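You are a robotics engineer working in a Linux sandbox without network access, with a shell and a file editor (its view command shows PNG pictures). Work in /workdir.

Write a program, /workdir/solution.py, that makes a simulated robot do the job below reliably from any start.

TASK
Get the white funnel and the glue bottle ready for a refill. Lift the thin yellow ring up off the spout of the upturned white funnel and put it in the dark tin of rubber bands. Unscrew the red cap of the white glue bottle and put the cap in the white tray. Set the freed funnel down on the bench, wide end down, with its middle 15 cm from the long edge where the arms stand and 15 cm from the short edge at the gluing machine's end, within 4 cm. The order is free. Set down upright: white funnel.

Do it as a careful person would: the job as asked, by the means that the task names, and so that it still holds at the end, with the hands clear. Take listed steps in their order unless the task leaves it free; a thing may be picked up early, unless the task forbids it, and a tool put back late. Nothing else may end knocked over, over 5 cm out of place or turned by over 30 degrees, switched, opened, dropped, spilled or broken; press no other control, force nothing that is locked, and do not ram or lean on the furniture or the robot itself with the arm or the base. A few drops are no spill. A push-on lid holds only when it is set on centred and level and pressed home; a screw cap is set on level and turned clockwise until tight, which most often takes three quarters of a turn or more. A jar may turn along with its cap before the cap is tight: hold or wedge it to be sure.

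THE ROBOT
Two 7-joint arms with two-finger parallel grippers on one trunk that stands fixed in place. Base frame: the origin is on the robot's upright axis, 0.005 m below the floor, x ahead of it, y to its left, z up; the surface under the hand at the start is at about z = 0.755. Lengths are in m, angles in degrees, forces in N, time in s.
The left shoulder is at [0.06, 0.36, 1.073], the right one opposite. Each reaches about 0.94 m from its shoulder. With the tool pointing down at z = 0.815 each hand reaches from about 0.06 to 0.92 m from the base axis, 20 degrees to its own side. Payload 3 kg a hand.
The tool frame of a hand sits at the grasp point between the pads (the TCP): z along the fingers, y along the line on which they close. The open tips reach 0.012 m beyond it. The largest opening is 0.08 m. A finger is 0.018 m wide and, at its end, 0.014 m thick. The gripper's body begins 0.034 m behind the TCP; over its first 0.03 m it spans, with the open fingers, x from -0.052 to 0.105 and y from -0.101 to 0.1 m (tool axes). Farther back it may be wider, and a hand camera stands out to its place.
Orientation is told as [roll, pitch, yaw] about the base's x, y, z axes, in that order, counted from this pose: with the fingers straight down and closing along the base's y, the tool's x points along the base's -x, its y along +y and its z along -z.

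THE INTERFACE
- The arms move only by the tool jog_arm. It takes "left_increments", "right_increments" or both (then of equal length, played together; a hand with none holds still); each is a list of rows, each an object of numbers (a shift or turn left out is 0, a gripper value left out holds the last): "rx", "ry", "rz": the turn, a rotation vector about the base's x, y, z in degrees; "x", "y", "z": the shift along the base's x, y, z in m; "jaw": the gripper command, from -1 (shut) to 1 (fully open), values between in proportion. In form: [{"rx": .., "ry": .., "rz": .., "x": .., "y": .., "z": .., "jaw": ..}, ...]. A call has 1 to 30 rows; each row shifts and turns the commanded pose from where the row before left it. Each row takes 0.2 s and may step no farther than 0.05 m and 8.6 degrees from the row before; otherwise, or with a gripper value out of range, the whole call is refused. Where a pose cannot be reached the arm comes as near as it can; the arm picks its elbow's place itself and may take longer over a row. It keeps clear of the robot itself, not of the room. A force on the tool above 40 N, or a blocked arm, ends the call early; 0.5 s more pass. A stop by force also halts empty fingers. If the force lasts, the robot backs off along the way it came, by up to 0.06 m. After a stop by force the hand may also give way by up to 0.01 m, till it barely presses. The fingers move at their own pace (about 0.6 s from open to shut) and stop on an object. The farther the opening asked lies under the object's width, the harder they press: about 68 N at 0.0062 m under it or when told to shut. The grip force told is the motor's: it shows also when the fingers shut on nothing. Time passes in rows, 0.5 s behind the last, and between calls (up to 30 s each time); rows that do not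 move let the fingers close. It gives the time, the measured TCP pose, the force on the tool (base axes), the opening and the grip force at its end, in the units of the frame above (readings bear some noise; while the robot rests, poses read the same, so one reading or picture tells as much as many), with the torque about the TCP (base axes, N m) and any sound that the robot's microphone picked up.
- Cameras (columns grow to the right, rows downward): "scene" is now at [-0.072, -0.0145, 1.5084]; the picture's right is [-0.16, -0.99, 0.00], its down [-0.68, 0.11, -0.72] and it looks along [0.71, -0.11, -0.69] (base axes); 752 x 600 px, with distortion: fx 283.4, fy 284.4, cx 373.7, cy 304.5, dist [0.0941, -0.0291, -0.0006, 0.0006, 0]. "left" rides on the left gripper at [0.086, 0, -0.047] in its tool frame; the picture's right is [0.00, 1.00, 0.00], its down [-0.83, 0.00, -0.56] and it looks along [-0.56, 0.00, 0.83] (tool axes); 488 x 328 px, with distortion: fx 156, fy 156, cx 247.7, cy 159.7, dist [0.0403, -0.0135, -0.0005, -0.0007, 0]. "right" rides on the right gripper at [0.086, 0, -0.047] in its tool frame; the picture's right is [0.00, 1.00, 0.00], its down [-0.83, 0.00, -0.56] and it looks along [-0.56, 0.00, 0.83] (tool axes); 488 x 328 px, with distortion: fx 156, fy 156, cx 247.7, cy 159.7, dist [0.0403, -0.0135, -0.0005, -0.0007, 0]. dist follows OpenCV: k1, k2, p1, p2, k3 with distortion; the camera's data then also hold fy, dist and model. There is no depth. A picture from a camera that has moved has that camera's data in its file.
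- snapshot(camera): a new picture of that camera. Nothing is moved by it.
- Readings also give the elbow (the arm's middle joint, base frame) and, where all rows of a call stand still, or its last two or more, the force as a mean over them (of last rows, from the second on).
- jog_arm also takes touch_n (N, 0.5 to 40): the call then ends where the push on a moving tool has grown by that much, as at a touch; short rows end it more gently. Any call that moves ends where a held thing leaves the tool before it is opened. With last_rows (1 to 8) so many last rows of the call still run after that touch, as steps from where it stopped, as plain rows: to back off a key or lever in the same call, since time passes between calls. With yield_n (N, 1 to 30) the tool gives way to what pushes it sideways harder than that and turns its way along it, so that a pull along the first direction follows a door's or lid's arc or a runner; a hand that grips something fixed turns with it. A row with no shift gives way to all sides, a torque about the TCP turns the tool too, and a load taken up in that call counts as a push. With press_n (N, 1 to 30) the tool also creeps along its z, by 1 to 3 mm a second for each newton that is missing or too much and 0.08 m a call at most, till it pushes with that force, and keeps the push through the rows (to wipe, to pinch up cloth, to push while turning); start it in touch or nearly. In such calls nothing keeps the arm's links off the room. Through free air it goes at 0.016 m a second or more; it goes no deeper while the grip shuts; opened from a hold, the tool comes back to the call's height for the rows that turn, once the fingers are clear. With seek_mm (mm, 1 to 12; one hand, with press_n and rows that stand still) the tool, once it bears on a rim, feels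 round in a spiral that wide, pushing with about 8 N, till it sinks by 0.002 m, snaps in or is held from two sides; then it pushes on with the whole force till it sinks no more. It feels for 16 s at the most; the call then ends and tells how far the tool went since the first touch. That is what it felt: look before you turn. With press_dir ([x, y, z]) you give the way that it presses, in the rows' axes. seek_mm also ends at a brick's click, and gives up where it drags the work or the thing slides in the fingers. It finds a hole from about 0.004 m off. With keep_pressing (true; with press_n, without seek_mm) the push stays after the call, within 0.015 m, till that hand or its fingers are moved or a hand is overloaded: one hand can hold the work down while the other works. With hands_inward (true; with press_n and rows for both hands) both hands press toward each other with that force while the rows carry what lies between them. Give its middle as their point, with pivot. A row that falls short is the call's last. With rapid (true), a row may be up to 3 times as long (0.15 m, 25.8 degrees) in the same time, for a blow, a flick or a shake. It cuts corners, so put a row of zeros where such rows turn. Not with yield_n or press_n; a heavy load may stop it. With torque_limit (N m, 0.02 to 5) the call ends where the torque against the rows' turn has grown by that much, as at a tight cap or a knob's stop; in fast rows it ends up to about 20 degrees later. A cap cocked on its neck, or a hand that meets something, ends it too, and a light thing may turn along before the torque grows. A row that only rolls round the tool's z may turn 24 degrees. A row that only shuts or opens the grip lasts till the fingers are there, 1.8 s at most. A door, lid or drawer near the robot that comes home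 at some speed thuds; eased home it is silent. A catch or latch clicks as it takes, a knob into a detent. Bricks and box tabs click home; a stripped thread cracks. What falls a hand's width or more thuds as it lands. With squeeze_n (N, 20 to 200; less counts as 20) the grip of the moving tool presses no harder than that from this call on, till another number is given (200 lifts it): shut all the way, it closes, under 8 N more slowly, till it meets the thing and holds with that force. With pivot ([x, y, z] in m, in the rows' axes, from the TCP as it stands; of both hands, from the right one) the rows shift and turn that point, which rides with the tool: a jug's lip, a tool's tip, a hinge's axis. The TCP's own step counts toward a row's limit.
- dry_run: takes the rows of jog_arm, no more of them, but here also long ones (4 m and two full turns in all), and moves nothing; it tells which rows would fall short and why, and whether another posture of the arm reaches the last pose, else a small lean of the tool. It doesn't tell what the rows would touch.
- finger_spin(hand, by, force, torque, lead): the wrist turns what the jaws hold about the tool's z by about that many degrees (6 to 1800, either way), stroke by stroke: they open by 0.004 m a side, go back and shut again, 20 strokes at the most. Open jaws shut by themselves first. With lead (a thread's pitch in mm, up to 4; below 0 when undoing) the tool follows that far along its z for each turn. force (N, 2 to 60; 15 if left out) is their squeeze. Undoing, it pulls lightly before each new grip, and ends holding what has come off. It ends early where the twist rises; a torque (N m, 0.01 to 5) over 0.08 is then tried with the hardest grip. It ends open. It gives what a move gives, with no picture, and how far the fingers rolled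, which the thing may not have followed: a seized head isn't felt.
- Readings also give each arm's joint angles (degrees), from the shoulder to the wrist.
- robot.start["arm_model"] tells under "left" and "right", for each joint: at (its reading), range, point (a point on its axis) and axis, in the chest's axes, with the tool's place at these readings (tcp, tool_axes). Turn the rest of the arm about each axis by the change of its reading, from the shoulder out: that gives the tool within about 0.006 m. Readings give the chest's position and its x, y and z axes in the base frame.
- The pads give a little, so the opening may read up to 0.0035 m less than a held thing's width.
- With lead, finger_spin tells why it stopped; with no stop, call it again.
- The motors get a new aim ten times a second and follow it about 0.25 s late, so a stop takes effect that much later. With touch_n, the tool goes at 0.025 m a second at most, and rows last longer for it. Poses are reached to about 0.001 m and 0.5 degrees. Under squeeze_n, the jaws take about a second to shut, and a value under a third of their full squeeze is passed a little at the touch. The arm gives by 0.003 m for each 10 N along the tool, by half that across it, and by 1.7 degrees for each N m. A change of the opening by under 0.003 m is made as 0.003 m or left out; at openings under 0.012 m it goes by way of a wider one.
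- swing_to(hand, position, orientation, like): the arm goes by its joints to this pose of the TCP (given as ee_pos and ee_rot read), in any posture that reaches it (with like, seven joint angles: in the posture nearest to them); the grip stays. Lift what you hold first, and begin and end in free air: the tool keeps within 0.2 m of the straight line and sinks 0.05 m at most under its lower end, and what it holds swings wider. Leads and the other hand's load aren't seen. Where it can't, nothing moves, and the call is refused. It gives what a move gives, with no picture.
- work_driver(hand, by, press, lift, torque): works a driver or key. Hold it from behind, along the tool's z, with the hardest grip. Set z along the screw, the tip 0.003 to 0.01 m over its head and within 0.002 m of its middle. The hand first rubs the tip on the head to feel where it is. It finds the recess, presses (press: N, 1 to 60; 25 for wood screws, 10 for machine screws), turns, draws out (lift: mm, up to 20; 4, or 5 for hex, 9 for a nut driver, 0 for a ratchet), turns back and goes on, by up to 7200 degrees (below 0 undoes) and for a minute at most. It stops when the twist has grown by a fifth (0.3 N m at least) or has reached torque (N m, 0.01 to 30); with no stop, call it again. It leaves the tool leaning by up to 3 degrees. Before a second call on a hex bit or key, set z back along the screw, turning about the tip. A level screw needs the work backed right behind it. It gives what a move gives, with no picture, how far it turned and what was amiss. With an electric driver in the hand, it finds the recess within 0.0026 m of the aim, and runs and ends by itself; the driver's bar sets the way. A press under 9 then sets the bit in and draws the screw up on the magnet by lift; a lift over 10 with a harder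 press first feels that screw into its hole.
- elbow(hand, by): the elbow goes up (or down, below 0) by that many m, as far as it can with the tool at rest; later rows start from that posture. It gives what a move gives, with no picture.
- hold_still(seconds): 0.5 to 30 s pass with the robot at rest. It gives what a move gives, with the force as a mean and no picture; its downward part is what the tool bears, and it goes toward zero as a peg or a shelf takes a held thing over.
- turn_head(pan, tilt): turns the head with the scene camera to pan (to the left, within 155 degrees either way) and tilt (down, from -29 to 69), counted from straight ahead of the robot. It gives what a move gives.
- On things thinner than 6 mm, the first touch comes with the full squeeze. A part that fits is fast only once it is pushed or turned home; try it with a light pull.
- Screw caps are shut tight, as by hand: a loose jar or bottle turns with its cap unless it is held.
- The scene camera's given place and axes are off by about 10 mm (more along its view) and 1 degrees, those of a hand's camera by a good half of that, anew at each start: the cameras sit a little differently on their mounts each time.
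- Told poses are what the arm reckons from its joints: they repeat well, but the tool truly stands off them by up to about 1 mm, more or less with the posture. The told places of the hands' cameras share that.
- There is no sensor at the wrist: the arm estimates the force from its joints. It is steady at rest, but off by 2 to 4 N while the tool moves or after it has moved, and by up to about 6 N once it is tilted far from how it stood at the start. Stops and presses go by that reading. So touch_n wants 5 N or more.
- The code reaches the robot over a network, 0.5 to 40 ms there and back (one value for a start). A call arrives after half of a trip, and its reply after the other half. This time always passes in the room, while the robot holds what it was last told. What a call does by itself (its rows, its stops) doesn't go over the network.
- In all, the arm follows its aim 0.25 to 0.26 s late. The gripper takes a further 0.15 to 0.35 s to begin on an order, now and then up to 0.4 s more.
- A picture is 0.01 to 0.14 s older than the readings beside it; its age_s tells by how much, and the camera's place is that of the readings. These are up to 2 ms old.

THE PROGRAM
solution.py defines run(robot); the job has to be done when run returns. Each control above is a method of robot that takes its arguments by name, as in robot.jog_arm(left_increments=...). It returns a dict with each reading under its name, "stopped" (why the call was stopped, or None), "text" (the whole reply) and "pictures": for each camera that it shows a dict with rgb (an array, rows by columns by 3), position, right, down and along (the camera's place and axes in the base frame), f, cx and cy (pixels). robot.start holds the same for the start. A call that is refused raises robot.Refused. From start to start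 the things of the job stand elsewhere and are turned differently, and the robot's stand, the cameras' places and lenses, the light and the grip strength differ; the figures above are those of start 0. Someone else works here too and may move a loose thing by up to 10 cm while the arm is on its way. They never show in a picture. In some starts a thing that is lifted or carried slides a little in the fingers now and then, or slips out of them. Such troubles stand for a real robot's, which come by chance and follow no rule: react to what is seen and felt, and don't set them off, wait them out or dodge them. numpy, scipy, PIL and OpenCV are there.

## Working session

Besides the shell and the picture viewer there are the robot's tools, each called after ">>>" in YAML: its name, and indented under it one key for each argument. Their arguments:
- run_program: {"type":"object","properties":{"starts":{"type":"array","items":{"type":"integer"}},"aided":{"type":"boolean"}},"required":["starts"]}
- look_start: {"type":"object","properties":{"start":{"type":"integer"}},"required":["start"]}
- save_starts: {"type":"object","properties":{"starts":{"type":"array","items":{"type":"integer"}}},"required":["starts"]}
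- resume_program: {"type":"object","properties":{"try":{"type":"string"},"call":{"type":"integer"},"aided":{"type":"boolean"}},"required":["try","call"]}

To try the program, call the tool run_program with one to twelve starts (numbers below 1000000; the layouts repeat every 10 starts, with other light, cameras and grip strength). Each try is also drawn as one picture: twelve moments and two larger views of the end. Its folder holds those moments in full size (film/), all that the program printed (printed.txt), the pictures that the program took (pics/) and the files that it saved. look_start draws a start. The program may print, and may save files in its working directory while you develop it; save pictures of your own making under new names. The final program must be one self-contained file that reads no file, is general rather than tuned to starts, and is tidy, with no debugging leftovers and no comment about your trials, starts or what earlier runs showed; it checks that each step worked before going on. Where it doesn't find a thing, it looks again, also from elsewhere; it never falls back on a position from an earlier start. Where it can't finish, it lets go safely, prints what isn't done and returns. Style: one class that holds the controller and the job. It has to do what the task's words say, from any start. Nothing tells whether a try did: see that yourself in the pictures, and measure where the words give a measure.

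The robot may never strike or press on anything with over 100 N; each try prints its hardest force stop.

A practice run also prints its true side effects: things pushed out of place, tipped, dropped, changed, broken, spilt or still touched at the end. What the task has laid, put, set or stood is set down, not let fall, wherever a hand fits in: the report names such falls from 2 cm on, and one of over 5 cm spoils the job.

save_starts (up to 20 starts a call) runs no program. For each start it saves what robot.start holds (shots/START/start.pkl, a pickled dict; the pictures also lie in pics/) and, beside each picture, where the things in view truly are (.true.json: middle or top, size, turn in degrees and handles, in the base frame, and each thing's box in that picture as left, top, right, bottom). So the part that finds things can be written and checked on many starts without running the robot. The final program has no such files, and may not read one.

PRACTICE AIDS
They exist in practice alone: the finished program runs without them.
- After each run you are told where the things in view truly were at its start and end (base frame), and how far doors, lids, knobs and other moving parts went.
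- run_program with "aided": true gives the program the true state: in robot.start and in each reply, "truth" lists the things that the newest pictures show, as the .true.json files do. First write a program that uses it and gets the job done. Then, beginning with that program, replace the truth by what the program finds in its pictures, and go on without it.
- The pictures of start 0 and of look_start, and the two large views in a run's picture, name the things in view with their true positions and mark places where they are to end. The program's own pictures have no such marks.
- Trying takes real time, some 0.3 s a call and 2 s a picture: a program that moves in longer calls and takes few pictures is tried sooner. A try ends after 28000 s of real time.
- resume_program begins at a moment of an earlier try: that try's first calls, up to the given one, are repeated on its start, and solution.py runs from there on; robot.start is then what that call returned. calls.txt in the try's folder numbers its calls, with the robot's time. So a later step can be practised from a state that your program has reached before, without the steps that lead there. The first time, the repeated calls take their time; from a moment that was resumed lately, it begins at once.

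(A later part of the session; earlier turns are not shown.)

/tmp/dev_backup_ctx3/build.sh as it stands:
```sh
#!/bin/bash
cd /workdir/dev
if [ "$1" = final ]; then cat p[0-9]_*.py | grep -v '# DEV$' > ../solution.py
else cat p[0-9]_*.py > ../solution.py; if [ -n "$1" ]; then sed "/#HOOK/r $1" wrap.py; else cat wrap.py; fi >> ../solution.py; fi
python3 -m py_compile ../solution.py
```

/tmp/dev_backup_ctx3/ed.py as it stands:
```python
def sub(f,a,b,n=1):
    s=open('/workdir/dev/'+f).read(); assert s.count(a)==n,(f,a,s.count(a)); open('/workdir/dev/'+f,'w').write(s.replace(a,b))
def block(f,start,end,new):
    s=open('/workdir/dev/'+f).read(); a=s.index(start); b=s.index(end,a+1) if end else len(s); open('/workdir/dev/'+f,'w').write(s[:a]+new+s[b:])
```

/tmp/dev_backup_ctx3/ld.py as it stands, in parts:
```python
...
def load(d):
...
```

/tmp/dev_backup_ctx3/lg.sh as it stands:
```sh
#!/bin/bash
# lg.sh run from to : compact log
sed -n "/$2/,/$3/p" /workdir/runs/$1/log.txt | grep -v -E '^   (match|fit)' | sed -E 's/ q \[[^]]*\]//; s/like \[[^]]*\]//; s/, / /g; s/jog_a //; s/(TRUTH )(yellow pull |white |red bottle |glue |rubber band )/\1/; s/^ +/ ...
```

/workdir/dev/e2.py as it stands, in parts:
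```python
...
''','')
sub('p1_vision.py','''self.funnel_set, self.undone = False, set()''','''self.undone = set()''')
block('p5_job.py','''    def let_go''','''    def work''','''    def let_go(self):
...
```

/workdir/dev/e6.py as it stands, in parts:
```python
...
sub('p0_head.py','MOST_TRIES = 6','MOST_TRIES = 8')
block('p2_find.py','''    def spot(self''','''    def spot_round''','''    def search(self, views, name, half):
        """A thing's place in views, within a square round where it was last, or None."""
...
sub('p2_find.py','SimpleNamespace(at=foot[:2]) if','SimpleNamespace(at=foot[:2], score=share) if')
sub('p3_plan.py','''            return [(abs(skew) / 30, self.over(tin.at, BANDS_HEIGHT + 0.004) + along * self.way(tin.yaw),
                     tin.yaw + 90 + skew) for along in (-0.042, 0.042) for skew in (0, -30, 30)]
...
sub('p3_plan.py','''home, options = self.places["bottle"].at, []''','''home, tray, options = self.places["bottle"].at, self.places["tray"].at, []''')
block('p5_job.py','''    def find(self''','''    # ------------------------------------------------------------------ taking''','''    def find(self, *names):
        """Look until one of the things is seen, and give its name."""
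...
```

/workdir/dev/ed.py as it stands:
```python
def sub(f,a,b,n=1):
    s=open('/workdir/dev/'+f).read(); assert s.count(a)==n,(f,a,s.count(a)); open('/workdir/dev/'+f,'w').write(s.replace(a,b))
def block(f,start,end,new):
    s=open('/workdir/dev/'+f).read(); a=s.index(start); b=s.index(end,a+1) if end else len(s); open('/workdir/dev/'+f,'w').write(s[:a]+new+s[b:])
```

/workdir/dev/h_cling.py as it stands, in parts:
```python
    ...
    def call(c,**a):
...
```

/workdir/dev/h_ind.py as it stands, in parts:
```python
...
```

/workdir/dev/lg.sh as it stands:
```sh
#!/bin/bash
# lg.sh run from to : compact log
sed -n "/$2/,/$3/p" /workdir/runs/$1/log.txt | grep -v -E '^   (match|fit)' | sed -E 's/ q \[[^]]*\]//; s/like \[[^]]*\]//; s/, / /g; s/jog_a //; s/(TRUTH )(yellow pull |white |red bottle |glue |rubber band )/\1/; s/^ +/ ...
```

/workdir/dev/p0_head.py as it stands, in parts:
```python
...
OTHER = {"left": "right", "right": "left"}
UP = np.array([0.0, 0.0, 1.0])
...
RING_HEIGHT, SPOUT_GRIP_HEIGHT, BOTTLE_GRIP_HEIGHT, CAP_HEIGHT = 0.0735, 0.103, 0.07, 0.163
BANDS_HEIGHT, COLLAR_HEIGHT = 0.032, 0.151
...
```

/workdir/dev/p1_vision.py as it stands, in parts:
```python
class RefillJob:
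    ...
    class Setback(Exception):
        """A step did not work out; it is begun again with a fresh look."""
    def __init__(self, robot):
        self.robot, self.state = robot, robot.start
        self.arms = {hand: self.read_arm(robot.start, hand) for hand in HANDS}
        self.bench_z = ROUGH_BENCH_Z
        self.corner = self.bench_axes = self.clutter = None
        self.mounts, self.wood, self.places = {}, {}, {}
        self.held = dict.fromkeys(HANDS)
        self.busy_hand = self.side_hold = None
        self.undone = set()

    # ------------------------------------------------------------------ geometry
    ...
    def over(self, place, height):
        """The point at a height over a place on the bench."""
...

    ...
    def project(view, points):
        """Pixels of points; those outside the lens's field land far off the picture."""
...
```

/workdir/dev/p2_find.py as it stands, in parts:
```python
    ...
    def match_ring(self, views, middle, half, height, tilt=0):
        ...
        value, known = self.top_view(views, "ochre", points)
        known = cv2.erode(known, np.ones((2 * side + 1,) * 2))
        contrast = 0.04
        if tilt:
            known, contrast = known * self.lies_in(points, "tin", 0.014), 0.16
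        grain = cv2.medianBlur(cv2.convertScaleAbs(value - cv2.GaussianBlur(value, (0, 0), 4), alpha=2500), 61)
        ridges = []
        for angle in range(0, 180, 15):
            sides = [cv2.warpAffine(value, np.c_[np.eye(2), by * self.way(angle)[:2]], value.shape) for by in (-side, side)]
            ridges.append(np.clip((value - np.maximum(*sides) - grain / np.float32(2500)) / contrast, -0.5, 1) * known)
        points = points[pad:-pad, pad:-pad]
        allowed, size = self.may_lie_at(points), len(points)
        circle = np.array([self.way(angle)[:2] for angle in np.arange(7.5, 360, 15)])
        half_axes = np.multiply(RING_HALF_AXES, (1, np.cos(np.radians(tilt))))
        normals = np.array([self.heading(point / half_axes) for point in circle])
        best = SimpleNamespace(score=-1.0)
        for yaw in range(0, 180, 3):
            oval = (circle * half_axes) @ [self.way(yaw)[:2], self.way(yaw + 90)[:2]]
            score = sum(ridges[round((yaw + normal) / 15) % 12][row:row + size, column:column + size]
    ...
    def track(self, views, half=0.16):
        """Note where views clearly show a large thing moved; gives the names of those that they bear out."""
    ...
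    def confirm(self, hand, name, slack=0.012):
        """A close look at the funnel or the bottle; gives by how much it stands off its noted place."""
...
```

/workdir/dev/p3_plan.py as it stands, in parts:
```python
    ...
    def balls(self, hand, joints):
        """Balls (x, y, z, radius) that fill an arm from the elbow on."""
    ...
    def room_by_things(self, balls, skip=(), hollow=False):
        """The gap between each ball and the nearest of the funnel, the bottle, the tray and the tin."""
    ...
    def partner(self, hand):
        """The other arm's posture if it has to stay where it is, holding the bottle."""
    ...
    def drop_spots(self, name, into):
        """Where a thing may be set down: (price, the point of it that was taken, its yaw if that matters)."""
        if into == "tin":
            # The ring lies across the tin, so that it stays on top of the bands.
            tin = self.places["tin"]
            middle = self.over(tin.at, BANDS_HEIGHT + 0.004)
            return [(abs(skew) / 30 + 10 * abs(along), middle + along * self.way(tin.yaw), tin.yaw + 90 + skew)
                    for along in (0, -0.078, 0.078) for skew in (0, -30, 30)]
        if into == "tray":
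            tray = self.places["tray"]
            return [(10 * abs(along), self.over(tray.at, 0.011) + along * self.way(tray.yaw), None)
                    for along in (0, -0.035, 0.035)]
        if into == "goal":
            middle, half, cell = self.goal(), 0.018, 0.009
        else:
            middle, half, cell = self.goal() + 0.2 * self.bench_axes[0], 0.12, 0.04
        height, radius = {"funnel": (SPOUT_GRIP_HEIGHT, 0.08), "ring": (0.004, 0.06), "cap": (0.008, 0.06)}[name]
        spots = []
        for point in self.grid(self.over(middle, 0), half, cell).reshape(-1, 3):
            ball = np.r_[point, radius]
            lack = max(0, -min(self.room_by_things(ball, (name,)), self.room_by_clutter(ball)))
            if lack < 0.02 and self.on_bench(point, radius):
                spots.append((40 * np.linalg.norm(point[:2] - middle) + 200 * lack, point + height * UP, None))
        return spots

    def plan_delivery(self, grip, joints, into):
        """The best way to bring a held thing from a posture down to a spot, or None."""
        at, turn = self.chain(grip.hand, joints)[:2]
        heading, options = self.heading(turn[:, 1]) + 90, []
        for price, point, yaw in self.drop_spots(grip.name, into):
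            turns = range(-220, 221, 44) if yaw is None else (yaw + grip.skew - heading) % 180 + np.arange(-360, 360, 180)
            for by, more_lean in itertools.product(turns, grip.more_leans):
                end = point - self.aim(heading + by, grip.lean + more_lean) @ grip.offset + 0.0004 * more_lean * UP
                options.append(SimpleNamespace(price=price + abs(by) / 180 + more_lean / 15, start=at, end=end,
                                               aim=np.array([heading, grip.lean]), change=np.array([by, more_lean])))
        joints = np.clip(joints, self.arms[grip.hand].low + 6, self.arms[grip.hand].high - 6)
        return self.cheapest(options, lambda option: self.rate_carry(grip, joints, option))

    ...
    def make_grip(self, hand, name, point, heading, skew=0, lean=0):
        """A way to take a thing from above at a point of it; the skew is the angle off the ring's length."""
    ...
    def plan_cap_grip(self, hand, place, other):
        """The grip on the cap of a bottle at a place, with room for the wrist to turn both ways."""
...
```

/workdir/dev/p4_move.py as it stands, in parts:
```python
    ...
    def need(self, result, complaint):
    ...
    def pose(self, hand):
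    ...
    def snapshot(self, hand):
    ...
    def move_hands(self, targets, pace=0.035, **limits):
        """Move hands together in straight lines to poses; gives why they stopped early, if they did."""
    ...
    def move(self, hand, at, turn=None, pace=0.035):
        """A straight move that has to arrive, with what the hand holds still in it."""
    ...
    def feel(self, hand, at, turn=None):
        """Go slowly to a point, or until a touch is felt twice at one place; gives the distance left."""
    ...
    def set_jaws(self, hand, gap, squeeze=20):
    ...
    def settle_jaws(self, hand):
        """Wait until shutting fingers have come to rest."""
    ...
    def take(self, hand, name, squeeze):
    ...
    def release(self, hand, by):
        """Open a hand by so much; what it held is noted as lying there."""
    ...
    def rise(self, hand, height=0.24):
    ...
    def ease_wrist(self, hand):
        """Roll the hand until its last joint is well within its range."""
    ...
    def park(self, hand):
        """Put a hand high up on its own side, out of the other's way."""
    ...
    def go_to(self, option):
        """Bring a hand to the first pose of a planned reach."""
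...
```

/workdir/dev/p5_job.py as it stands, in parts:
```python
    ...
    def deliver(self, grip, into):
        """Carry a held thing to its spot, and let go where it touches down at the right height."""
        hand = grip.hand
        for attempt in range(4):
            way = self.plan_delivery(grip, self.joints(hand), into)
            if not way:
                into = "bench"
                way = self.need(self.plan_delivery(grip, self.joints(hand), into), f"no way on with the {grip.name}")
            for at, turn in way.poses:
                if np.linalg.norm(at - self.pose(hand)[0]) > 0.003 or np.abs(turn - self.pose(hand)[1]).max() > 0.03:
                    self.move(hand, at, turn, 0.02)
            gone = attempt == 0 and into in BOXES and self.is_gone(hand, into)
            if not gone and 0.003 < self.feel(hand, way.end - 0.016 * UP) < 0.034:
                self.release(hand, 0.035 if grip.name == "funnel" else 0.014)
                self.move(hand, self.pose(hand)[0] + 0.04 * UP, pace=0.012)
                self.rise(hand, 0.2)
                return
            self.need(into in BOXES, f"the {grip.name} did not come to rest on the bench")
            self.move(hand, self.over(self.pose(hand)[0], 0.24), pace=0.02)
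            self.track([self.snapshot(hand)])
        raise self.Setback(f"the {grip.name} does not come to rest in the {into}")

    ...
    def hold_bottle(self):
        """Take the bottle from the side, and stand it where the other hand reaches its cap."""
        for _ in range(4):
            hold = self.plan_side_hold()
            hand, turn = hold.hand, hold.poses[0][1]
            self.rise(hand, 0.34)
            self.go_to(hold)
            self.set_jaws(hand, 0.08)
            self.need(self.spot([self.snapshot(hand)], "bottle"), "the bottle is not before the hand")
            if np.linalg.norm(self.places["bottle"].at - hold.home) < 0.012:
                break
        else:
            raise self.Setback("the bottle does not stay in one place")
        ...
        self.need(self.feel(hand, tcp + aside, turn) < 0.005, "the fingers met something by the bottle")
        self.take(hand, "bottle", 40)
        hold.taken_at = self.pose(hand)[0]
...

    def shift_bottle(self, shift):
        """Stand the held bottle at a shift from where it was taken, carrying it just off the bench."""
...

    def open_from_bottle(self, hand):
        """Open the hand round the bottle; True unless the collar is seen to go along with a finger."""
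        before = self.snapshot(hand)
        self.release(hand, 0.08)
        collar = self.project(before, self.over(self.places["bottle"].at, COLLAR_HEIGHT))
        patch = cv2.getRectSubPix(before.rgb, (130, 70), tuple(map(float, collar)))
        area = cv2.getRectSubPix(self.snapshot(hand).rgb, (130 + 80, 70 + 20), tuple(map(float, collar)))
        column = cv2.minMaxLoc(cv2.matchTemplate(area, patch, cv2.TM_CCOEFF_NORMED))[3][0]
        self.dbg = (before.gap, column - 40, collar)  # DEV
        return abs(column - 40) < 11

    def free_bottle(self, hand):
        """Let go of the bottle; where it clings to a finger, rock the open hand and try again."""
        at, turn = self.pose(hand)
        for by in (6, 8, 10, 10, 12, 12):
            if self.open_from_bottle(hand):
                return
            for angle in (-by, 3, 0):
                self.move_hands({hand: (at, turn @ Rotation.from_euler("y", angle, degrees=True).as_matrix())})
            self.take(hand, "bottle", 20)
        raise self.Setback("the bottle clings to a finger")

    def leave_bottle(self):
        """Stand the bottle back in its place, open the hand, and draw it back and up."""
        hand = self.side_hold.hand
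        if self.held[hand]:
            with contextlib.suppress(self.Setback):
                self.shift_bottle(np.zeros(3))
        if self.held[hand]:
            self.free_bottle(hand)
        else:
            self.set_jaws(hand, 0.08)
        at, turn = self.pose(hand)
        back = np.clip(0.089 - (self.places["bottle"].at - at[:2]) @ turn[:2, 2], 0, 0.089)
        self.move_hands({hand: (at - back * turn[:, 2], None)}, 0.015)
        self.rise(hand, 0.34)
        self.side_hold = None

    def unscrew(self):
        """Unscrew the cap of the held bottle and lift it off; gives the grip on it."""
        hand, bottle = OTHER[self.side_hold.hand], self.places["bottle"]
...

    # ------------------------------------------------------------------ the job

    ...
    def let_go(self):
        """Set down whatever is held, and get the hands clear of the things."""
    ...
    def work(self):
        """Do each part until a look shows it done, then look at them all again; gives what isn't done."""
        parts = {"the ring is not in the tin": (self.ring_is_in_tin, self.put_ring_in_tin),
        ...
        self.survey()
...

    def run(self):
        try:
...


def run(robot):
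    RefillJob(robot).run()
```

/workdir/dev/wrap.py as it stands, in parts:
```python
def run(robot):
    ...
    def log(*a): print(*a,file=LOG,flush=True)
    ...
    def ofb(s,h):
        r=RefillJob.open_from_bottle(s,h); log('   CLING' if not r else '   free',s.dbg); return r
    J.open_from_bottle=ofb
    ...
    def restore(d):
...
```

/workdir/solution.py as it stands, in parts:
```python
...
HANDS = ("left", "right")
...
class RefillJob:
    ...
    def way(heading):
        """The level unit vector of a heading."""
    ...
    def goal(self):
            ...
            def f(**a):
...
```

```bash
cd /workdir/dev && cat > /tmp/e.py <<'EOF'
from ed import *
sub('p5_job.py','''            self.track([self.snapshot(hand)])
        raise self.Setback(f"the {grip.name} does not''','''            if into not in self.track([self.snapshot(hand)]):
                into = "bench"
        raise self.Setback(f"the {grip.name} does not''')
sub('p5_job.py','''self.take(hand, "bottle", 40)''','''self.take(hand, "bottle", 60)''')
block('p5_job.py','    def open_from_bottle(','    # ------------------------------------------------------------------ the job','''    def open_from_bottle(self, hand):
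        """Open the hand round the bottle; gives the side of the finger that its collar goes along with, or 0."""
        before = self.snapshot(hand)
        self.release(hand, 0.08)
        collar = tuple(map(float, self.project(before, self.over(self.places["bottle"].at, COLLAR_HEIGHT))))
        patch = cv2.getRectSubPix(before.rgb, (130, 70), collar)
        area = cv2.getRectSubPix(self.snapshot(hand).rgb, (130 + 80, 70 + 20), collar)
        shift = cv2.minMaxLoc(cv2.matchTemplate(area, patch, cv2.TM_CCOEFF_NORMED))[3][0] - 40
        self.dbg = (before.gap, shift)  # DEV
        return np.sign(shift) if abs(shift) > 10 else 0

    def rock_loose(self, hand):
        """Rock the open hand against the bottle that clings to it."""
        at, turn = self.pose(hand)
        for angle in (-7, 3, 0):
            self.move_hands({hand: (at, turn @ Rotation.from_euler("y", angle, degrees=True).as_matrix())})
        self.take(hand, "bottle", 20)

    def pull_loose(self, hand, by):
        """Draw the open hand sideways off the bottle that clings to it, while the other holds the neck."""
        self.take(hand, "bottle", 20)
        self.shift_bottle(self.side_hold.shift)
        grip = self.hover_over_bottle()
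        self.need(self.feel(grip.hand, *grip.poses[-1]) < 0.005, "the fingers met something by the neck")
        self.set_jaws(grip.hand, 0, 70)
        self.settle_jaws(grip.hand)
        at, turn = self.pose(hand)
        self.set_jaws(hand, 0.08)
        for aside in (by, 0, 0):
            self.move_hands({hand: (at + aside * turn[:, 1], turn)}, 0.002)
        self.release(grip.hand, 0.022)
        self.take(hand, "bottle", 20)
        self.park(grip.hand)

    def free_bottle(self, hand):
        """Let go of the bottle in its own place, and work it loose if it clings to a finger."""
        for pull in (0, 0, 0.02, 0.026, 0.032, 0):
            with contextlib.suppress(self.Setback):
                self.shift_bottle(np.zeros(3))
            side = self.held[hand] and self.open_from_bottle(hand)
            if not side:
                return
            if pull:
                self.pull_loose(hand, side * pull)
            else:
                self.rock_loose(hand)
        raise self.Setback("the bottle clings to a finger")

    def leave_bottle(self):
        """Open the hand that is by the bottle, and draw it back and up."""
        hand = self.side_hold.hand
        if self.held[hand]:
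            self.free_bottle(hand)
        else:
            self.set_jaws(hand, 0.08)
        at, turn = self.pose(hand)
        back = np.clip(0.089 - (self.places["bottle"].at - at[:2]) @ turn[:2, 2], 0, 0.089)
        self.move_hands({hand: (at - back * turn[:, 2], None)}, 0.015)
        self.rise(hand, 0.34)
        self.side_hold = None

    def hover_over_bottle(self):
        """Bring the free hand, open, over the held bottle; gives its grip on the cap."""
        hand = OTHER[self.side_hold.hand]
        grip = self.plan_cap_grip(hand, self.places["bottle"].at, self.partner(hand))
        self.need(np.isfinite(grip.total), "no way to the cap")
        self.go_to(grip)
        self.set_jaws(hand, grip.opening)
        return grip

    def spin_off(self, hand):
        """Turn the cap until it leaves its thread."""
        for force in (45, 60, 60, 60):
            self.call("finger_spin", hand=hand, by=-720, force=force, torque=2.5, lead=-4)
            if "come off" in self.state["text"]:
                self.take(hand, "cap", 30)
                return
        self.release(hand, 0.016)
        raise self.Setback("the cap does not come off")

    def cap_lifts_off(self, hand):
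        return self.feel(hand, self.pose(hand)[0] + 0.018 * UP) < 0.003

    def unscrew(self):
        """Unscrew the cap of the held bottle and lift it off; gives the grip on it."""
        grip, bottle = self.hover_over_bottle(), self.places["bottle"]
        hand, turn = grip.hand, grip.poses[0][1]
        for clear in (0.03, 0.0):
            bottle.at = bottle.at + self.confirm(hand, "bottle")[:2]
            tcp = self.over(bottle.at, CAP_HEIGHT + clear) - turn @ grip.offset
            self.need(self.feel(hand, tcp, turn) < 0.003, "the fingers met something by the cap")
        self.places["cap"] = SimpleNamespace(at=bottle.at)
        self.take(hand, "cap", 20)
        if not (self.cap_is_loose and self.cap_lifts_off(hand)):
            self.spin_off(hand)
            self.cap_is_loose = True
            self.need(self.cap_lifts_off(hand), "the cap still hangs on the bottle")
        self.move(hand, self.over(self.pose(hand)[0], CAP_HEIGHT + 0.055), pace=0.02)
        self.ease_wrist(hand)
        return grip

''')
sub('p1_vision.py','''        self.undone = set()
''','''        self.cap_is_loose, self.undone = False, set()
''')
sub('wrap.py',"log('   CLING' if not r else","log('   CLING' if r else")
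EOF
PYTHONPATH=. python3 /tmp/e.py
cat > h_free3.py <<'EOF'
    restore('031_start31'); hh='right'; j.busy_hand=hh
    j.places['bottle'].at=np.array([.4065,-.2218]); j.held[hh]='bottle'
    j.side_hold=SimpleNamespace(hand=hh,home=np.array([.406,-.2202]),shift=np.zeros(3),taken_at=j.pose(hh)[0])
    j.work=lambda:None
EOF
./build.sh h_free3.py
```

```text
(no output)
```

>>> resume_program:
  try: "031_start31"
  call: 179
  aided: true

```text
start 31: the program ran to its end; ended at 445 s after 95 calls; force stops 2, the hardest at 41 N; side effects: none; picture: runs/040_start31/film.png
truly, at the start (base frame, m): yellow pull ring middle [0.561, -0.052, 0.813], turned -173.0 degrees; rubber band tin middle [0.822, -0.006, 0.759], turned 98.0 degrees; glue bottle middle [0.406, -0.22, 0.824], turned -68.0 degrees; white work tray middle [0.699, -0.184, 0.755], turned 83.0 degrees; white funnel middle [0.551, -0.054, 0.802], turned -173.0 degrees; bench back strip top [0.47, -0.464, 0.74], turned 83.0 degrees; red bottle cap middle [0.406, -0.22, 0.903], turned -68.0 degrees; rubber stamp middle [0.642, -0.494, 0.78], turned 83.0 degrees; batch card middle [0.665, -0.366, 0.749], turned 92.0 degrees; glued block of batch cards middle [0.66, -0.37, 0.745], turned 85.0 degrees; tangle of rubber bands middle [0.78, 0.074, 0.759], turned 98.0 degrees; glue pot lid middle [0.85, -0.225, 0.824], turned 83.0 degrees; tally sheet middle [0.8, -0.369, 0.754], its own corners [[0.877, -0.448, 0.753], [0.901, -0.323, 0.754], [0.724, -0.289, 0.754], [0.7, -0.415, 0.753]], 100% lying open; tangle of rubber bands middle [0.84, 0.082, 0.759], turned 98.0 degrees
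truly, at the end (base frame, m): yellow pull ring middle [0.821, -0.018, 0.777], turned -92.0 degrees; rubber band tin middle [0.824, -0.006, 0.759], turned 98.0 degrees; glue bottle middle [0.4, -0.21, 0.824], turned -63.0 degrees; white work tray middle [0.699, -0.184, 0.755], turned 83.0 degrees; white funnel middle [0.549, 0.08, 0.802], turned -173.0 degrees; bench back strip top [0.47, -0.464, 0.74], turned 83.0 degrees; rubber stamp middle [0.642, -0.494, 0.78], turned 83.0 degrees; glued block of batch cards middle [0.66, -0.37, 0.745], turned 85.0 degrees; batch card middle [0.665, -0.366, 0.749], turned 92.0 degrees; small shoe heel middle [0.624, -0.639, 0.749], turned -71.0 degrees; large shoe heel middle [0.698, -0.579, 0.752], turned -6.0 degrees; large shoe heel middle [0.603, -0.691, 0.748], turned 86.0 degrees
Done.
```

```bash
cd /workdir/dev && ./lg.sh $(ls ../runs | tail -1) '> let_go' 'ZZZ' 90
```

```text
> let_go []
> leave_bottle []
#4 295s r [.4079 -.2247 .8093] F [-.2 3.1 .2] g .0796 .1
CLING (.0645 32)
#7 297s r [.4075 -.2235 .8117] F [.1 5.5 6.8] g .0798 .1
#8 298s r [.4087 -.2269 .8098] F [-2.3 1.6 11.8] g .0798 .0
#9 298s r [.4082 -.2247 .8093] F [-.4 .8 8.2] g .0798 .1
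#10 302s r [.4084 -.2238 .8093] F [1.5 1.8 13.7] g .0645 18.7
#14 306s r [.4082 -.2238 .8093] F [-.8 3.3 -.5] g .0793 .1
CLING (.0645 31)
#17 308s r [.4074 -.2218 .8111] F [-1.0 6.3 13.5] g .0796 .1
#18 308s r [.4094 -.2266 .8097] F [.4 .7 18.0] g .0796 .0
#19 309s r [.4088 -.2242 .8093] F [.9 .6 21.6] g .0796 .1
#20 312s r [.4091 -.2225 .8093] F [1.0 1.5 17.4] g .0647 18.6
#24 316s r [.4089 -.2224 .8093] F [-1.1 4.0 .2] g .0793 .0
CLING (.0647 30)
#27 320s r [.4094 -.2224 .8093] F [-.9 4.9 1.0] g .0647 18.9
> plan_cap_grip .0s {'hand': 'left' 'total': .0}
#29 324s swing l [.4065 -.2196 .9793] F [-.3 -1.0 -.3] g .04 .0
#30 326s l [.4058 -.2204 .9796] F [.3 -.3 1.0] g .052 .0
#31 333s l [.4064 -.22 .923] F [1.2 -.1 2.6] g .052 .1
#32 335s l [.4061 -.2199 .9091] F [-.4 -.8 1.8] g .052 .2
#33 336s l [.4077 -.2197 .9094] F [3.8 -3.1 .9] g .0294 61.3
#35 339s r [.4043 -.2214 .8095] F [-11.3 2.3 2.0] g .0788 .1
#36 341s r [.4112 -.2191 .8094] F [-3.1 3.9 -.4] g .0796 .0   STOP force on the tool passe
#37 342s r [.4084 -.2206 .8092] F [-.9 5.8 -1.0] g .0798 .6
#38 343s r [.4078 -.2218 .809] F [.2 6.2 -.8] g .0798 .2
#39 344s l [.4166 -.2167 .9095] F [.0 -1.3 1.1] g .051 .1
#40 347s r [.408 -.2228 .8091] F [-1.1 4.6 -.1] g .065 19.4
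#42 349s l [.4162 -.216 .9801] F [.8 -.3 -1.2] g .051 .0
#43 352s swing l [.4609 .4691 1.1003] F [.7 -.9 -.1] g .051 .1
#46 354s r [.4079 -.2222 .8091] F [-1.4 4.5 -.4] g .0798 .1
CLING (.065 31)
#49 358s r [.408 -.2223 .8091] F [-1.0 3.5 -.5] g .065 18.1
> plan_cap_grip .0s {'hand': 'left' 'total': .0}
#51 362s swing l [.4075 -.2194 .9797] F [-.1 -.3 .4] g .051 .1
#52 363s l [.4066 -.2202 .9796] F [.4 .2 .7] g .051 .1
#53 370s l [.406 -.2203 .9225] F [1.3 -.5 1.4] g .051 .0
#54 372s l [.4056 -.22 .9094] F [.7 .4 1.8] g .051 .1
#55 374s l [.407 -.22 .9097] F [4.3 -1.3 .4] g .0294 62.0
#57 376s r [.4046 -.2221 .8093] F [-1.9 3.5 1.7] g .079 .0
#58 380s r [.4233 -.2162 .8101] F [-.8 2.2 -1.5] g .0798 .1   STOP force on the tool passe
#59 382s r [.4105 -.2216 .8097] F [1.9 5.2 -1.1] g .078 5.5
#60 383s r [.4088 -.2224 .8094] F [15.6 6.8 1.2] g .0783 7.7
#61 386s l [.4121 -.2179 .9105] F [.8 -.3 .9] g .051 .1
#62 388s r [.4033 -.2213 .8092] F [-.6 3.5 2.8] g .065 17.1
#64 390s l [.4236 -.214 .9805] F [.4 -1.8 .3] g .051 .1
#65 393s swing l [.4609 .4705 1.1002] F [-.2 -.4 .7] g .051 .1
#68 396s r [.4032 -.2213 .809] F [-1.5 2.9 -.8] g .0801 .0
CLING (.065 32)
#71 399s r [.4036 -.2213 .8091] F [-1.6 3.2 -.5] g .065 16.6
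> plan_cap_grip .0s {'hand': 'left' 'total': .0}
#73 403s swing l [.4072 -.2195 .9798] F [.7 -.5 2.0] g .051 .0
#74 405s l [.4064 -.2205 .9796] F [.8 .0 .1] g .051 .0
#75 411s l [.406 -.22 .9223] F [.5 .0 1.6] g .051 .0
#76 413s l [.4055 -.2206 .9088] F [1.6 -.2 1.2] g .051 .0
#77 415s l [.4054 -.2205 .9088] F [-1.1 .0 1.2] g .0294 62.2
#79 417s r [.4021 -.2217 .8092] F [-5.4 1.3 .3] g .0796 .0
#80 421s r [.4328 -.2113 .8078] F [-14.6 6.0 -2.1] g .0801 .2
#81 425s r [.4096 -.2254 .8102] F [3.1 3.7 .0] g .0801 .0
#82 426s r [.405 -.2232 .8097] F [3.7 1.9 -.4] g .0801 .1
#83 428s l [.4046 -.2202 .9106] F [1.9 -.6 .5] g .051 .2
#84 430s r [.4037 -.2222 .8089] F [-.8 2.9 .5] g .0621 16.6
#86 432s l [.4054 -.2198 .9784] F [.1 -1.0 -.2] g .051 .1
#87 435s swing l [.4607 .4692 1.0995] F [.6 -.7 1.0] g .051 .1
#90 438s r [.4036 -.2223 .8089] F [-.8 3.6 .6] g .0801 .0
free (.0621 0)
#93 440s r [.4241 -.3079 .8093] F [-.2 3.0 -.2] g .0801 .1
#94 442s r [.4236 -.3075 1.0799] F [-.5 2.8 -.1] g .0801 .1
TRUTH bottle [.4 -.21 .824] -63.0 0
#95 445s swing r [.4595 -.4698 1.0997] F [.8 -.3 .3] g .0801 .1
```

```bash
cd /workdir/dev && cat > /tmp/e.py <<'EOF'
from ed import *
block('p5_job.py','    def run(self):','\n\ndef run(robot):','''    def withdraw(self):
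        self.let_go()
        for hand in HANDS:
            self.park(hand)

    def run(self):
        for stage in (self.work, self.withdraw):
            try:
                stage()
            except (self.Setback, self.robot.Refused) as setback:
                self.undone.add(str(setback))
        print("Not done: " + "; ".join(sorted(self.undone)) if self.undone else "Done.")
''')
sub('p5_job.py','''then look at them all again; gives what isn't done."""''','''then look at the others again."""''')
EOF
PYTHONPATH=. python3 /tmp/e.py; ./build.sh final; awk 'length>120{print FILENAME": "FNR": "length}' ../solution.py; python3 -m pyflakes ../solution.py 2>&1 | head; python3 - <<'EOF'
import re,ast
s=open('/workdir/solution.py').read()
t=ast.parse(s)
names=[n.id for x in t.body if isinstance(x,ast.Assign) for n in ast.walk(x.targets[0]) if isinstance(n,ast.Name)]
names+=[f.name for c in t.body if isinstance(c,ast.ClassDef) for f in c.body if isinstance(f,ast.FunctionDef)]
print([n for n in names if len(re.findall(r'\b'+n+r'\b',s))<2], len(s.split('\n')))
print(re.findall(r'dbg|truth|open\(',s))
EOF
cat > ind.txt <<'EOF'
{3:{('ring',2):('tin',.05,90)},0:{('cap',1):1.0},6:{('cap',1):1.0},9:{('cap',1):1.0}}
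EOF
./build.sh h_ind.py
```

```text
../solution.py: 376: 124
../solution.py: 734: 122
python3.13: No module named pyflakes
['__init__'] 1398
['open(', 'open(']
```

>>> run_program:
  starts: [33,30,36,39]
  aided: true

```text
start 33: the program ran to its end; ended at 291 s after 183 calls; force stops 0; side effects: none; picture: runs/041_start33/film.png
truly, at the start (base frame, m): yellow pull ring middle [0.523, 0.05, 0.83], turned 28.0 degrees; rubber band tin middle [0.792, 0.158, 0.775], turned 110.0 degrees; glue bottle middle [0.476, -0.104, 0.84], turned 87.0 degrees; white work tray middle [0.708, -0.04, 0.771], turned 95.0 degrees; white funnel middle [0.531, 0.055, 0.819], turned 28.0 degrees; bench back strip top [0.541, -0.361, 0.756], turned 95.0 degrees; red bottle cap middle [0.476, -0.104, 0.92], turned 87.0 degrees; tangle of rubber bands middle [0.735, 0.228, 0.776], turned 110.0 degrees; batch card middle [0.711, -0.225, 0.765], turned 104.0 degrees; glued block of batch cards middle [0.708, -0.231, 0.761], turned 97.0 degrees; rubber stamp middle [0.716, -0.355, 0.797], turned 95.0 degrees; tangle of rubber bands middle [0.792, 0.249, 0.776], turned 110.0 degrees; tangle of rubber bands middle [0.764, 0.147, 0.776], turned 110.0 degrees; glue pot lid middle [0.864, -0.05, 0.84], turned 95.0 degrees; tally sheet middle [0.845, -0.201, 0.771], its own corners [[0.936, -0.263, 0.77], [0.934, -0.135, 0.771], [0.754, -0.138, 0.771], [0.756, -0.266, 0.77]], 100% lying open; tangle of rubber bands middle [0.82, 0.169, 0.776], turned 110.0 degrees
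truly, at the end (base frame, m): yellow pull ring middle [0.753, 0.141, 0.795], turned -70.0 degrees; rubber band tin middle [0.792, 0.158, 0.775], turned 110.0 degrees; glue bottle middle [0.478, -0.104, 0.84], turned 88.0 degrees; white work tray middle [0.709, -0.04, 0.771], turned 95.0 degrees; white funnel middle [0.524, 0.195, 0.819], turned 28.0 degrees; bench back strip top [0.541, -0.361, 0.756], turned 95.0 degrees; rubber stamp middle [0.716, -0.355, 0.797], turned 95.0 degrees; small shoe heel middle [0.727, -0.501, 0.766], turned -60.0 degrees; large shoe heel middle [0.717, -0.557, 0.764], turned 98.0 degrees
Setback: no way on with the ring
Done.

start 30: the program ran to its end; ended at 316 s after 212 calls; force stops 0; side effects: yellow pull ring was let fall 3 cm into its place; picture: runs/041_start30/film.png
truly, at the start (base frame, m): yellow pull ring middle [0.468, 0.224, 0.832], turned -90.0 degrees; rubber band tin middle [0.85, 0.166, 0.777], turned 110.0 degrees; glue bottle middle [0.543, -0.083, 0.842], turned 44.0 degrees; white work tray middle [0.767, -0.033, 0.773], turned 95.0 degrees; white funnel middle [0.468, 0.214, 0.821], turned -90.0 degrees; bench back strip top [0.602, -0.355, 0.758], turned 95.0 degrees; red bottle cap middle [0.543, -0.083, 0.922], turned 44.0 degrees; batch card middle [0.772, -0.219, 0.767], turned 104.0 degrees; glued block of batch cards middle [0.768, -0.224, 0.763], turned 97.0 degrees; rubber stamp middle [0.777, -0.349, 0.799], turned 95.0 degrees; glue pot lid middle [0.923, -0.042, 0.842], turned 95.0 degrees
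truly, at the end (base frame, m): yellow pull ring middle [0.84, 0.178, 0.795], turned -18.0 degrees; rubber band tin middle [0.85, 0.166, 0.777], turned 110.0 degrees; glue bottle middle [0.541, -0.084, 0.842], turned 43.0 degrees; white work tray middle [0.768, -0.034, 0.773], turned 95.0 degrees; white funnel middle [0.572, 0.185, 0.821], turned -86.0 degrees; bench back strip top [0.602, -0.355, 0.758], turned 95.0 degrees
truly, parts that move: power knob turns from 0 (shut) to 90 (open) degrees: 0 at the start, 0 to 0 on the way, 0 at the end
Setback: the ring is not in the left hand
Setback: the cap is not in the left hand
Done.

start 36: the program ran to its end; ended at 319 s after 212 calls; force stops 0; side effects: none; picture: runs/041_start36/film.png
truly, at the start (base frame, m): yellow pull ring middle [0.458, 0.202, 0.82], turned 89.0 degrees; rubber band tin middle [0.811, 0.097, 0.766], turned 103.0 degrees; glue bottle middle [0.533, -0.039, 0.831], turned -7.0 degrees; white work tray middle [0.703, -0.089, 0.762], turned 88.0 degrees; white funnel middle [0.458, 0.212, 0.809], turned 89.0 degrees; bench back strip top [0.498, -0.388, 0.747], turned 88.0 degrees; red bottle cap middle [0.533, -0.039, 0.91], turned -7.0 degrees; glue pot lid middle [0.857, -0.118, 0.83], turned 88.0 degrees; batch card middle [0.684, -0.274, 0.756], turned 97.0 degrees; glued block of batch cards middle [0.68, -0.279, 0.752], turned 90.0 degrees; rubber stamp middle [0.673, -0.404, 0.787], turned 88.0 degrees
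truly, at the end (base frame, m): yellow pull ring middle [0.816, 0.097, 0.784], turned -76.0 degrees; rubber band tin middle [0.811, 0.096, 0.766], turned 103.0 degrees; glue bottle middle [0.534, -0.039, 0.831], turned -8.0 degrees; white work tray middle [0.703, -0.088, 0.762], turned 88.0 degrees; white funnel middle [0.538, 0.172, 0.809], turned 89.0 degrees; bench back strip top [0.498, -0.388, 0.747], turned 88.0 degrees; rubber stamp middle [0.673, -0.404, 0.787], turned 88.0 degrees; small shoe heel middle [0.666, -0.55, 0.756], turned -67.0 degrees; large shoe heel middle [0.65, -0.604, 0.754], turned 91.0 degrees; large shoe heel middle [0.735, -0.483, 0.759], turned -1.0 degrees; medium shoe heel middle [0.664, -0.666, 0.758], turned 109.0 degrees
truly, parts that move: power knob turns from 0 (shut) to 90 (open) degrees: 0 at the start, 0 to 0 on the way, 0 at the end
Setback: the cap is not in the left hand
Done.

start 39: the program ran to its end; ended at 481 s after 244 calls; force stops 0; side effects: none; picture: runs/041_start39/film.png
truly, at the start (base frame, m): yellow pull ring middle [0.471, 0.021, 0.83], turned -17.0 degrees; rubber band tin middle [0.835, 0.152, 0.776], turned 111.0 degrees; glue bottle middle [0.622, -0.362, 0.841], turned 177.0 degrees; white work tray middle [0.754, -0.048, 0.772], turned 96.0 degrees; white funnel middle [0.481, 0.018, 0.82], turned -17.0 degrees; bench back strip top [0.592, -0.372, 0.757], turned 96.0 degrees; red bottle cap middle [0.622, -0.362, 0.921], turned 177.0 degrees; rubber stamp middle [0.768, -0.363, 0.798], turned 96.0 degrees; batch card middle [0.761, -0.233, 0.766], turned 105.0 degrees; glued block of batch cards middle [0.757, -0.239, 0.762], turned 98.0 degrees; tangle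 of rubber bands middle [0.776, 0.221, 0.777], turned 111.0 degrees
truly, at the end (base frame, m): yellow pull ring middle [0.846, 0.154, 0.794], turned -77.0 degrees; rubber band tin middle [0.835, 0.151, 0.776], turned 111.0 degrees; glue bottle middle [0.621, -0.358, 0.841], turned -172.0 degrees; white work tray middle [0.754, -0.048, 0.772], turned 96.0 degrees; white funnel middle [0.562, 0.177, 0.82], turned -15.0 degrees; bench back strip top [0.592, -0.372, 0.757], turned 96.0 degrees
Setback: the cap is not in the left hand
Done.
```

```bash
cd /workdir/dev && grep -A8 'GONE tin' ../runs/041_start33/log.txt | grep -E '#|plan_d' | cut -c1-150;  grep -B7 -m1 'SETBACK' ../runs/041_start30/log.txt | sed -E 's/ q \[[^]]*\]//; s/0\././g' | cut -c1-150; for s in 30 36 39; do echo == $s; ./lg.sh 041_start$s '> unscrew' '> deliver' 140 | grep -v TRUTH | tail -11 | head -9; done
```

```text
 #52 71s jog_a l [0.748, 0.1402, 0.9973] F [2.2, -0.3, -0.3] g 0.0278 17.5 q [16, 25, 5, 104, -68, 32, -85]   
> plan_delivery 0.6s None
      TRUTH yellow pull ring [.564, .212, .907] -129.0 1
 #47 60s jog_a l [.5678, .2089, .9175] F [-.2, .0, 2.4] g .0278 18.9   
      TRUTH yellow pull ring [.702, .193, .822] 175.0 1
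 #48 62s jog_a l [.7016, .1885, .8322] F [.3, 1.5, 3.1] g .0278 18.4   
      TRUTH yellow pull ring [.84, .178, .795] -18.0 170
 #49 64s jog_a l [.854, .1677, .8324] F [-2.1, 1.0, 1.9] g .0162 .1   STOP stopped in row 8 (left hand): the held thing left the tool; the commanded p
 #52 68s jog_a l [.854, .1676, .8325] F [-2.2, .9, 2.3] g .04 .1   
SETBACK in deliver the ring is not in the left hand
== 30
> unscrew []
> plan_cap_grip .0s {'hand': 'left' 'total': .0}
#164 242s swing l [.542 -.0843 .9979] F [.7 -.9 1.4] g .04 .1
#165 244s l [.5421 -.0828 .9982] F [.5 .0 2.1] g .0519 .1
#168 250s l [.5418 -.0854 .9561] F [-.2 .7 1.8] g .0519 .0
#171 255s l [.5419 -.0839 .9264] F [.0 .3 4.5] g .0519 .1
#172 257s l [.5411 -.0838 .9264] F [-.5 -.6 3.5] g .0351 2.1
#174 259s l [.5419 -.0834 .9266] F [.4 -1.2 3.4] g .0351 2.4   TOUCH
#175 262s l [.5415 -.0842 .9449] F [.7 -1.1 1.4] g .0351 2.2
== 36
> unscrew []
> plan_cap_grip .0s {'hand': 'left' 'total': .0}
#164 248s swing l [.5339 -.0398 .9877] F [.4 -.7 2.4] g .04 .0
#165 250s l [.5342 -.0388 .9879] F [-.4 -.1 1.7] g .0519 .0
#168 256s l [.536 -.0391 .9458] F [-.3 -.7 2.4] g .0519 .1
#171 260s l [.5361 -.0375 .9153] F [-.3 .1 .7] g .0519 .0
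#172 263s l [.5364 -.0377 .9154] F [-2.4 .2 .7] g .0356 2.8
#174 265s l [.5364 -.0371 .9158] F [-.8 -.5 1.8] g .0356 2.5   TOUCH
#175 267s l [.5365 -.0377 .9336] F [.3 .5 .9] g .0356 2.6
== 39
#185 281s l [.5462 -.2296 .925] F [-.4 .5 .7] g .0353 19.5   TOUCH
#186 282s l [.5465 -.2296 .9261] F [.4 .8 .1] g .0353 19.1   TOUCH
#187 314s finge l [.5458 -.2307 .9289] F [.5 1.7 -.7] g .0543 .1  -178.0 STOP it turns too hard or the strokes slip at about 1.61 N m
#188 348s finge l [.5469 -.2317 .9306] F [.5 1.5 .1] g .0532 .1  -168.0 STOP it turns too hard or the strokes slip at about 1.46 N m
#189 382s finge l [.5471 -.227 .9334] F [.7 1.4 -.3] g .0526 .1  -167.0 STOP it turns too hard or the strokes slip at about 1.70 N m
#190 407s finge l [.5473 -.2258 .9417] F [1.9 .4 -1.8] g .0347 54.4  -31.0 STOP it has come off its thread and is still held
#191 409s l [.5474 -.2257 .9416] F [1.9 .5 -1.6] g .035 29.0
#193 412s l [.5479 -.2261 .9594] F [.3 1.0 -2.3] g .035 28.9
#194 413s l [.547 -.2259 .9747] F [.5 .5 -1.3] g .0347 28.3
```

```bash
cd /workdir/dev && sed -i 's#s/0\\\././g#s/\\b0\\././g#' lg.sh && cat > t20.py <<'EOF'
from ld import *
j,st,view=load('../runs/041_start33')
j.places['funnel'].at=np.array([.523,.05]); j.places.pop('cap',None)
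q=np.array([16, 25, 5, 104, -68, 32, -85.])
g=j.make_grip('left','ring',j.over((.523,.05),.0735),118)
print(len(j.drop_spots('ring','bench')), j.arms['left'].low, j.arms['left'].high)
r=j.rate
def rate(h,p,*a,**k):
    c=r(h,p,*a,**k)
    if p is not None and len(out)<12:
        arm=j.arms[h]; b=np.vstack([j.balls(h,x) for x in p]); out.append((len(p),round(c,1),round(min(np.min(p-arm.low),np.min(arm.high-p))),round(np.min(b[:,2]-b[:,3])-j.bench_z,3),round(j.room_by_things(b).min(),3)))
    return c
out=[]; j.rate=rate
print(j.plan_delivery(g,q,'bench')); print(*out,sep='\n')
EOF
python3 t20.py
```

```text
6 [-164.  -99. -164.   38. -164.  -33. -209.] [164.  99. 164. 174. 164. 179. 119.]
None
(2, inf, 51, np.float64(0.013), np.float64(-0.046))
(2, inf, 36, np.float64(0.013), np.float64(-0.026))
(2, inf, 30, np.float64(0.013), np.float64(-0.026))
(2, inf, 0, np.float64(0.013), np.float64(-0.031))
(2, inf, 50, np.float64(0.002), np.float64(-0.046))
(2, inf, 19, np.float64(0.003), np.float64(-0.026))
(2, inf, 19, np.float64(0.003), np.float64(-0.026))
(2, inf, 47, np.float64(0.013), np.float64(-0.026))
(2, inf, 44, np.float64(0.013), np.float64(-0.048))
(2, inf, 14, np.float64(0.013), np.float64(-0.025))
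(2, inf, 0, np.float64(0.013), np.float64(-0.026))
(2, inf, 46, np.float64(0.002), np.float64(-0.026))
```

```bash
cd /workdir/dev && cat > /tmp/e.py <<'EOF'
from ed import *
sub('p3_plan.py','''self.goal() + 0.2 * self.bench_axes[0], 0.12, 0.04''','''self.goal() + 0.15 * self.bench_axes[0], 0.2, 0.04''')
sub('p3_plan.py','''"ring": (0.004, 0.06), "cap": (0.008, 0.06)''','''"ring": (0.004, 0.09), "cap": (0.008, 0.07)''')
sub('p3_plan.py','''            turns = range(-220, 221, 44) if yaw is None else (yaw + grip.skew - heading) % 180 + np.arange(-360, 360, 180)
''','''            turns = range(-220, 221, 44)
            if yaw is not None:
                turns = (yaw + grip.skew - heading) % 180 + np.arange(-360, 360, 180)
''')
sub('p2_find.py','''            sides = [cv2.warpAffine(value, np.c_[np.eye(2), by * self.way(angle)[:2]], value.shape) for by in (-side, side)]
''','''            sides = [cv2.warpAffine(value, np.c_[np.eye(2), by * self.way(angle)[:2]], value.shape)
                     for by in (-side, side)]
''')
EOF
PYTHONPATH=. python3 /tmp/e.py; python3 t20.py | cut -c1-200 | head -3; ./build.sh final; grep -n 'open(' ../solution.py
```

```text
9 [-164.  -99. -164.   38. -164.  -33. -209.] [164.  99. 164. 174. 164. 179. 119.]
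namespace(price=np.float64(7.155417527999326), start=array([0.74761008, 0.1344024 , 0.99690373]), end=array([0.604827  , 0.19922399, 0.77180001]), aim=array([20.79946886, 45.        ]), change=array([
       [ 0.25109241, -0.93482897,  0.25109241],
1121:            self.draw_into_the_open(hand, name)
1131:    def draw_into_the_open(self, hand, name):
```

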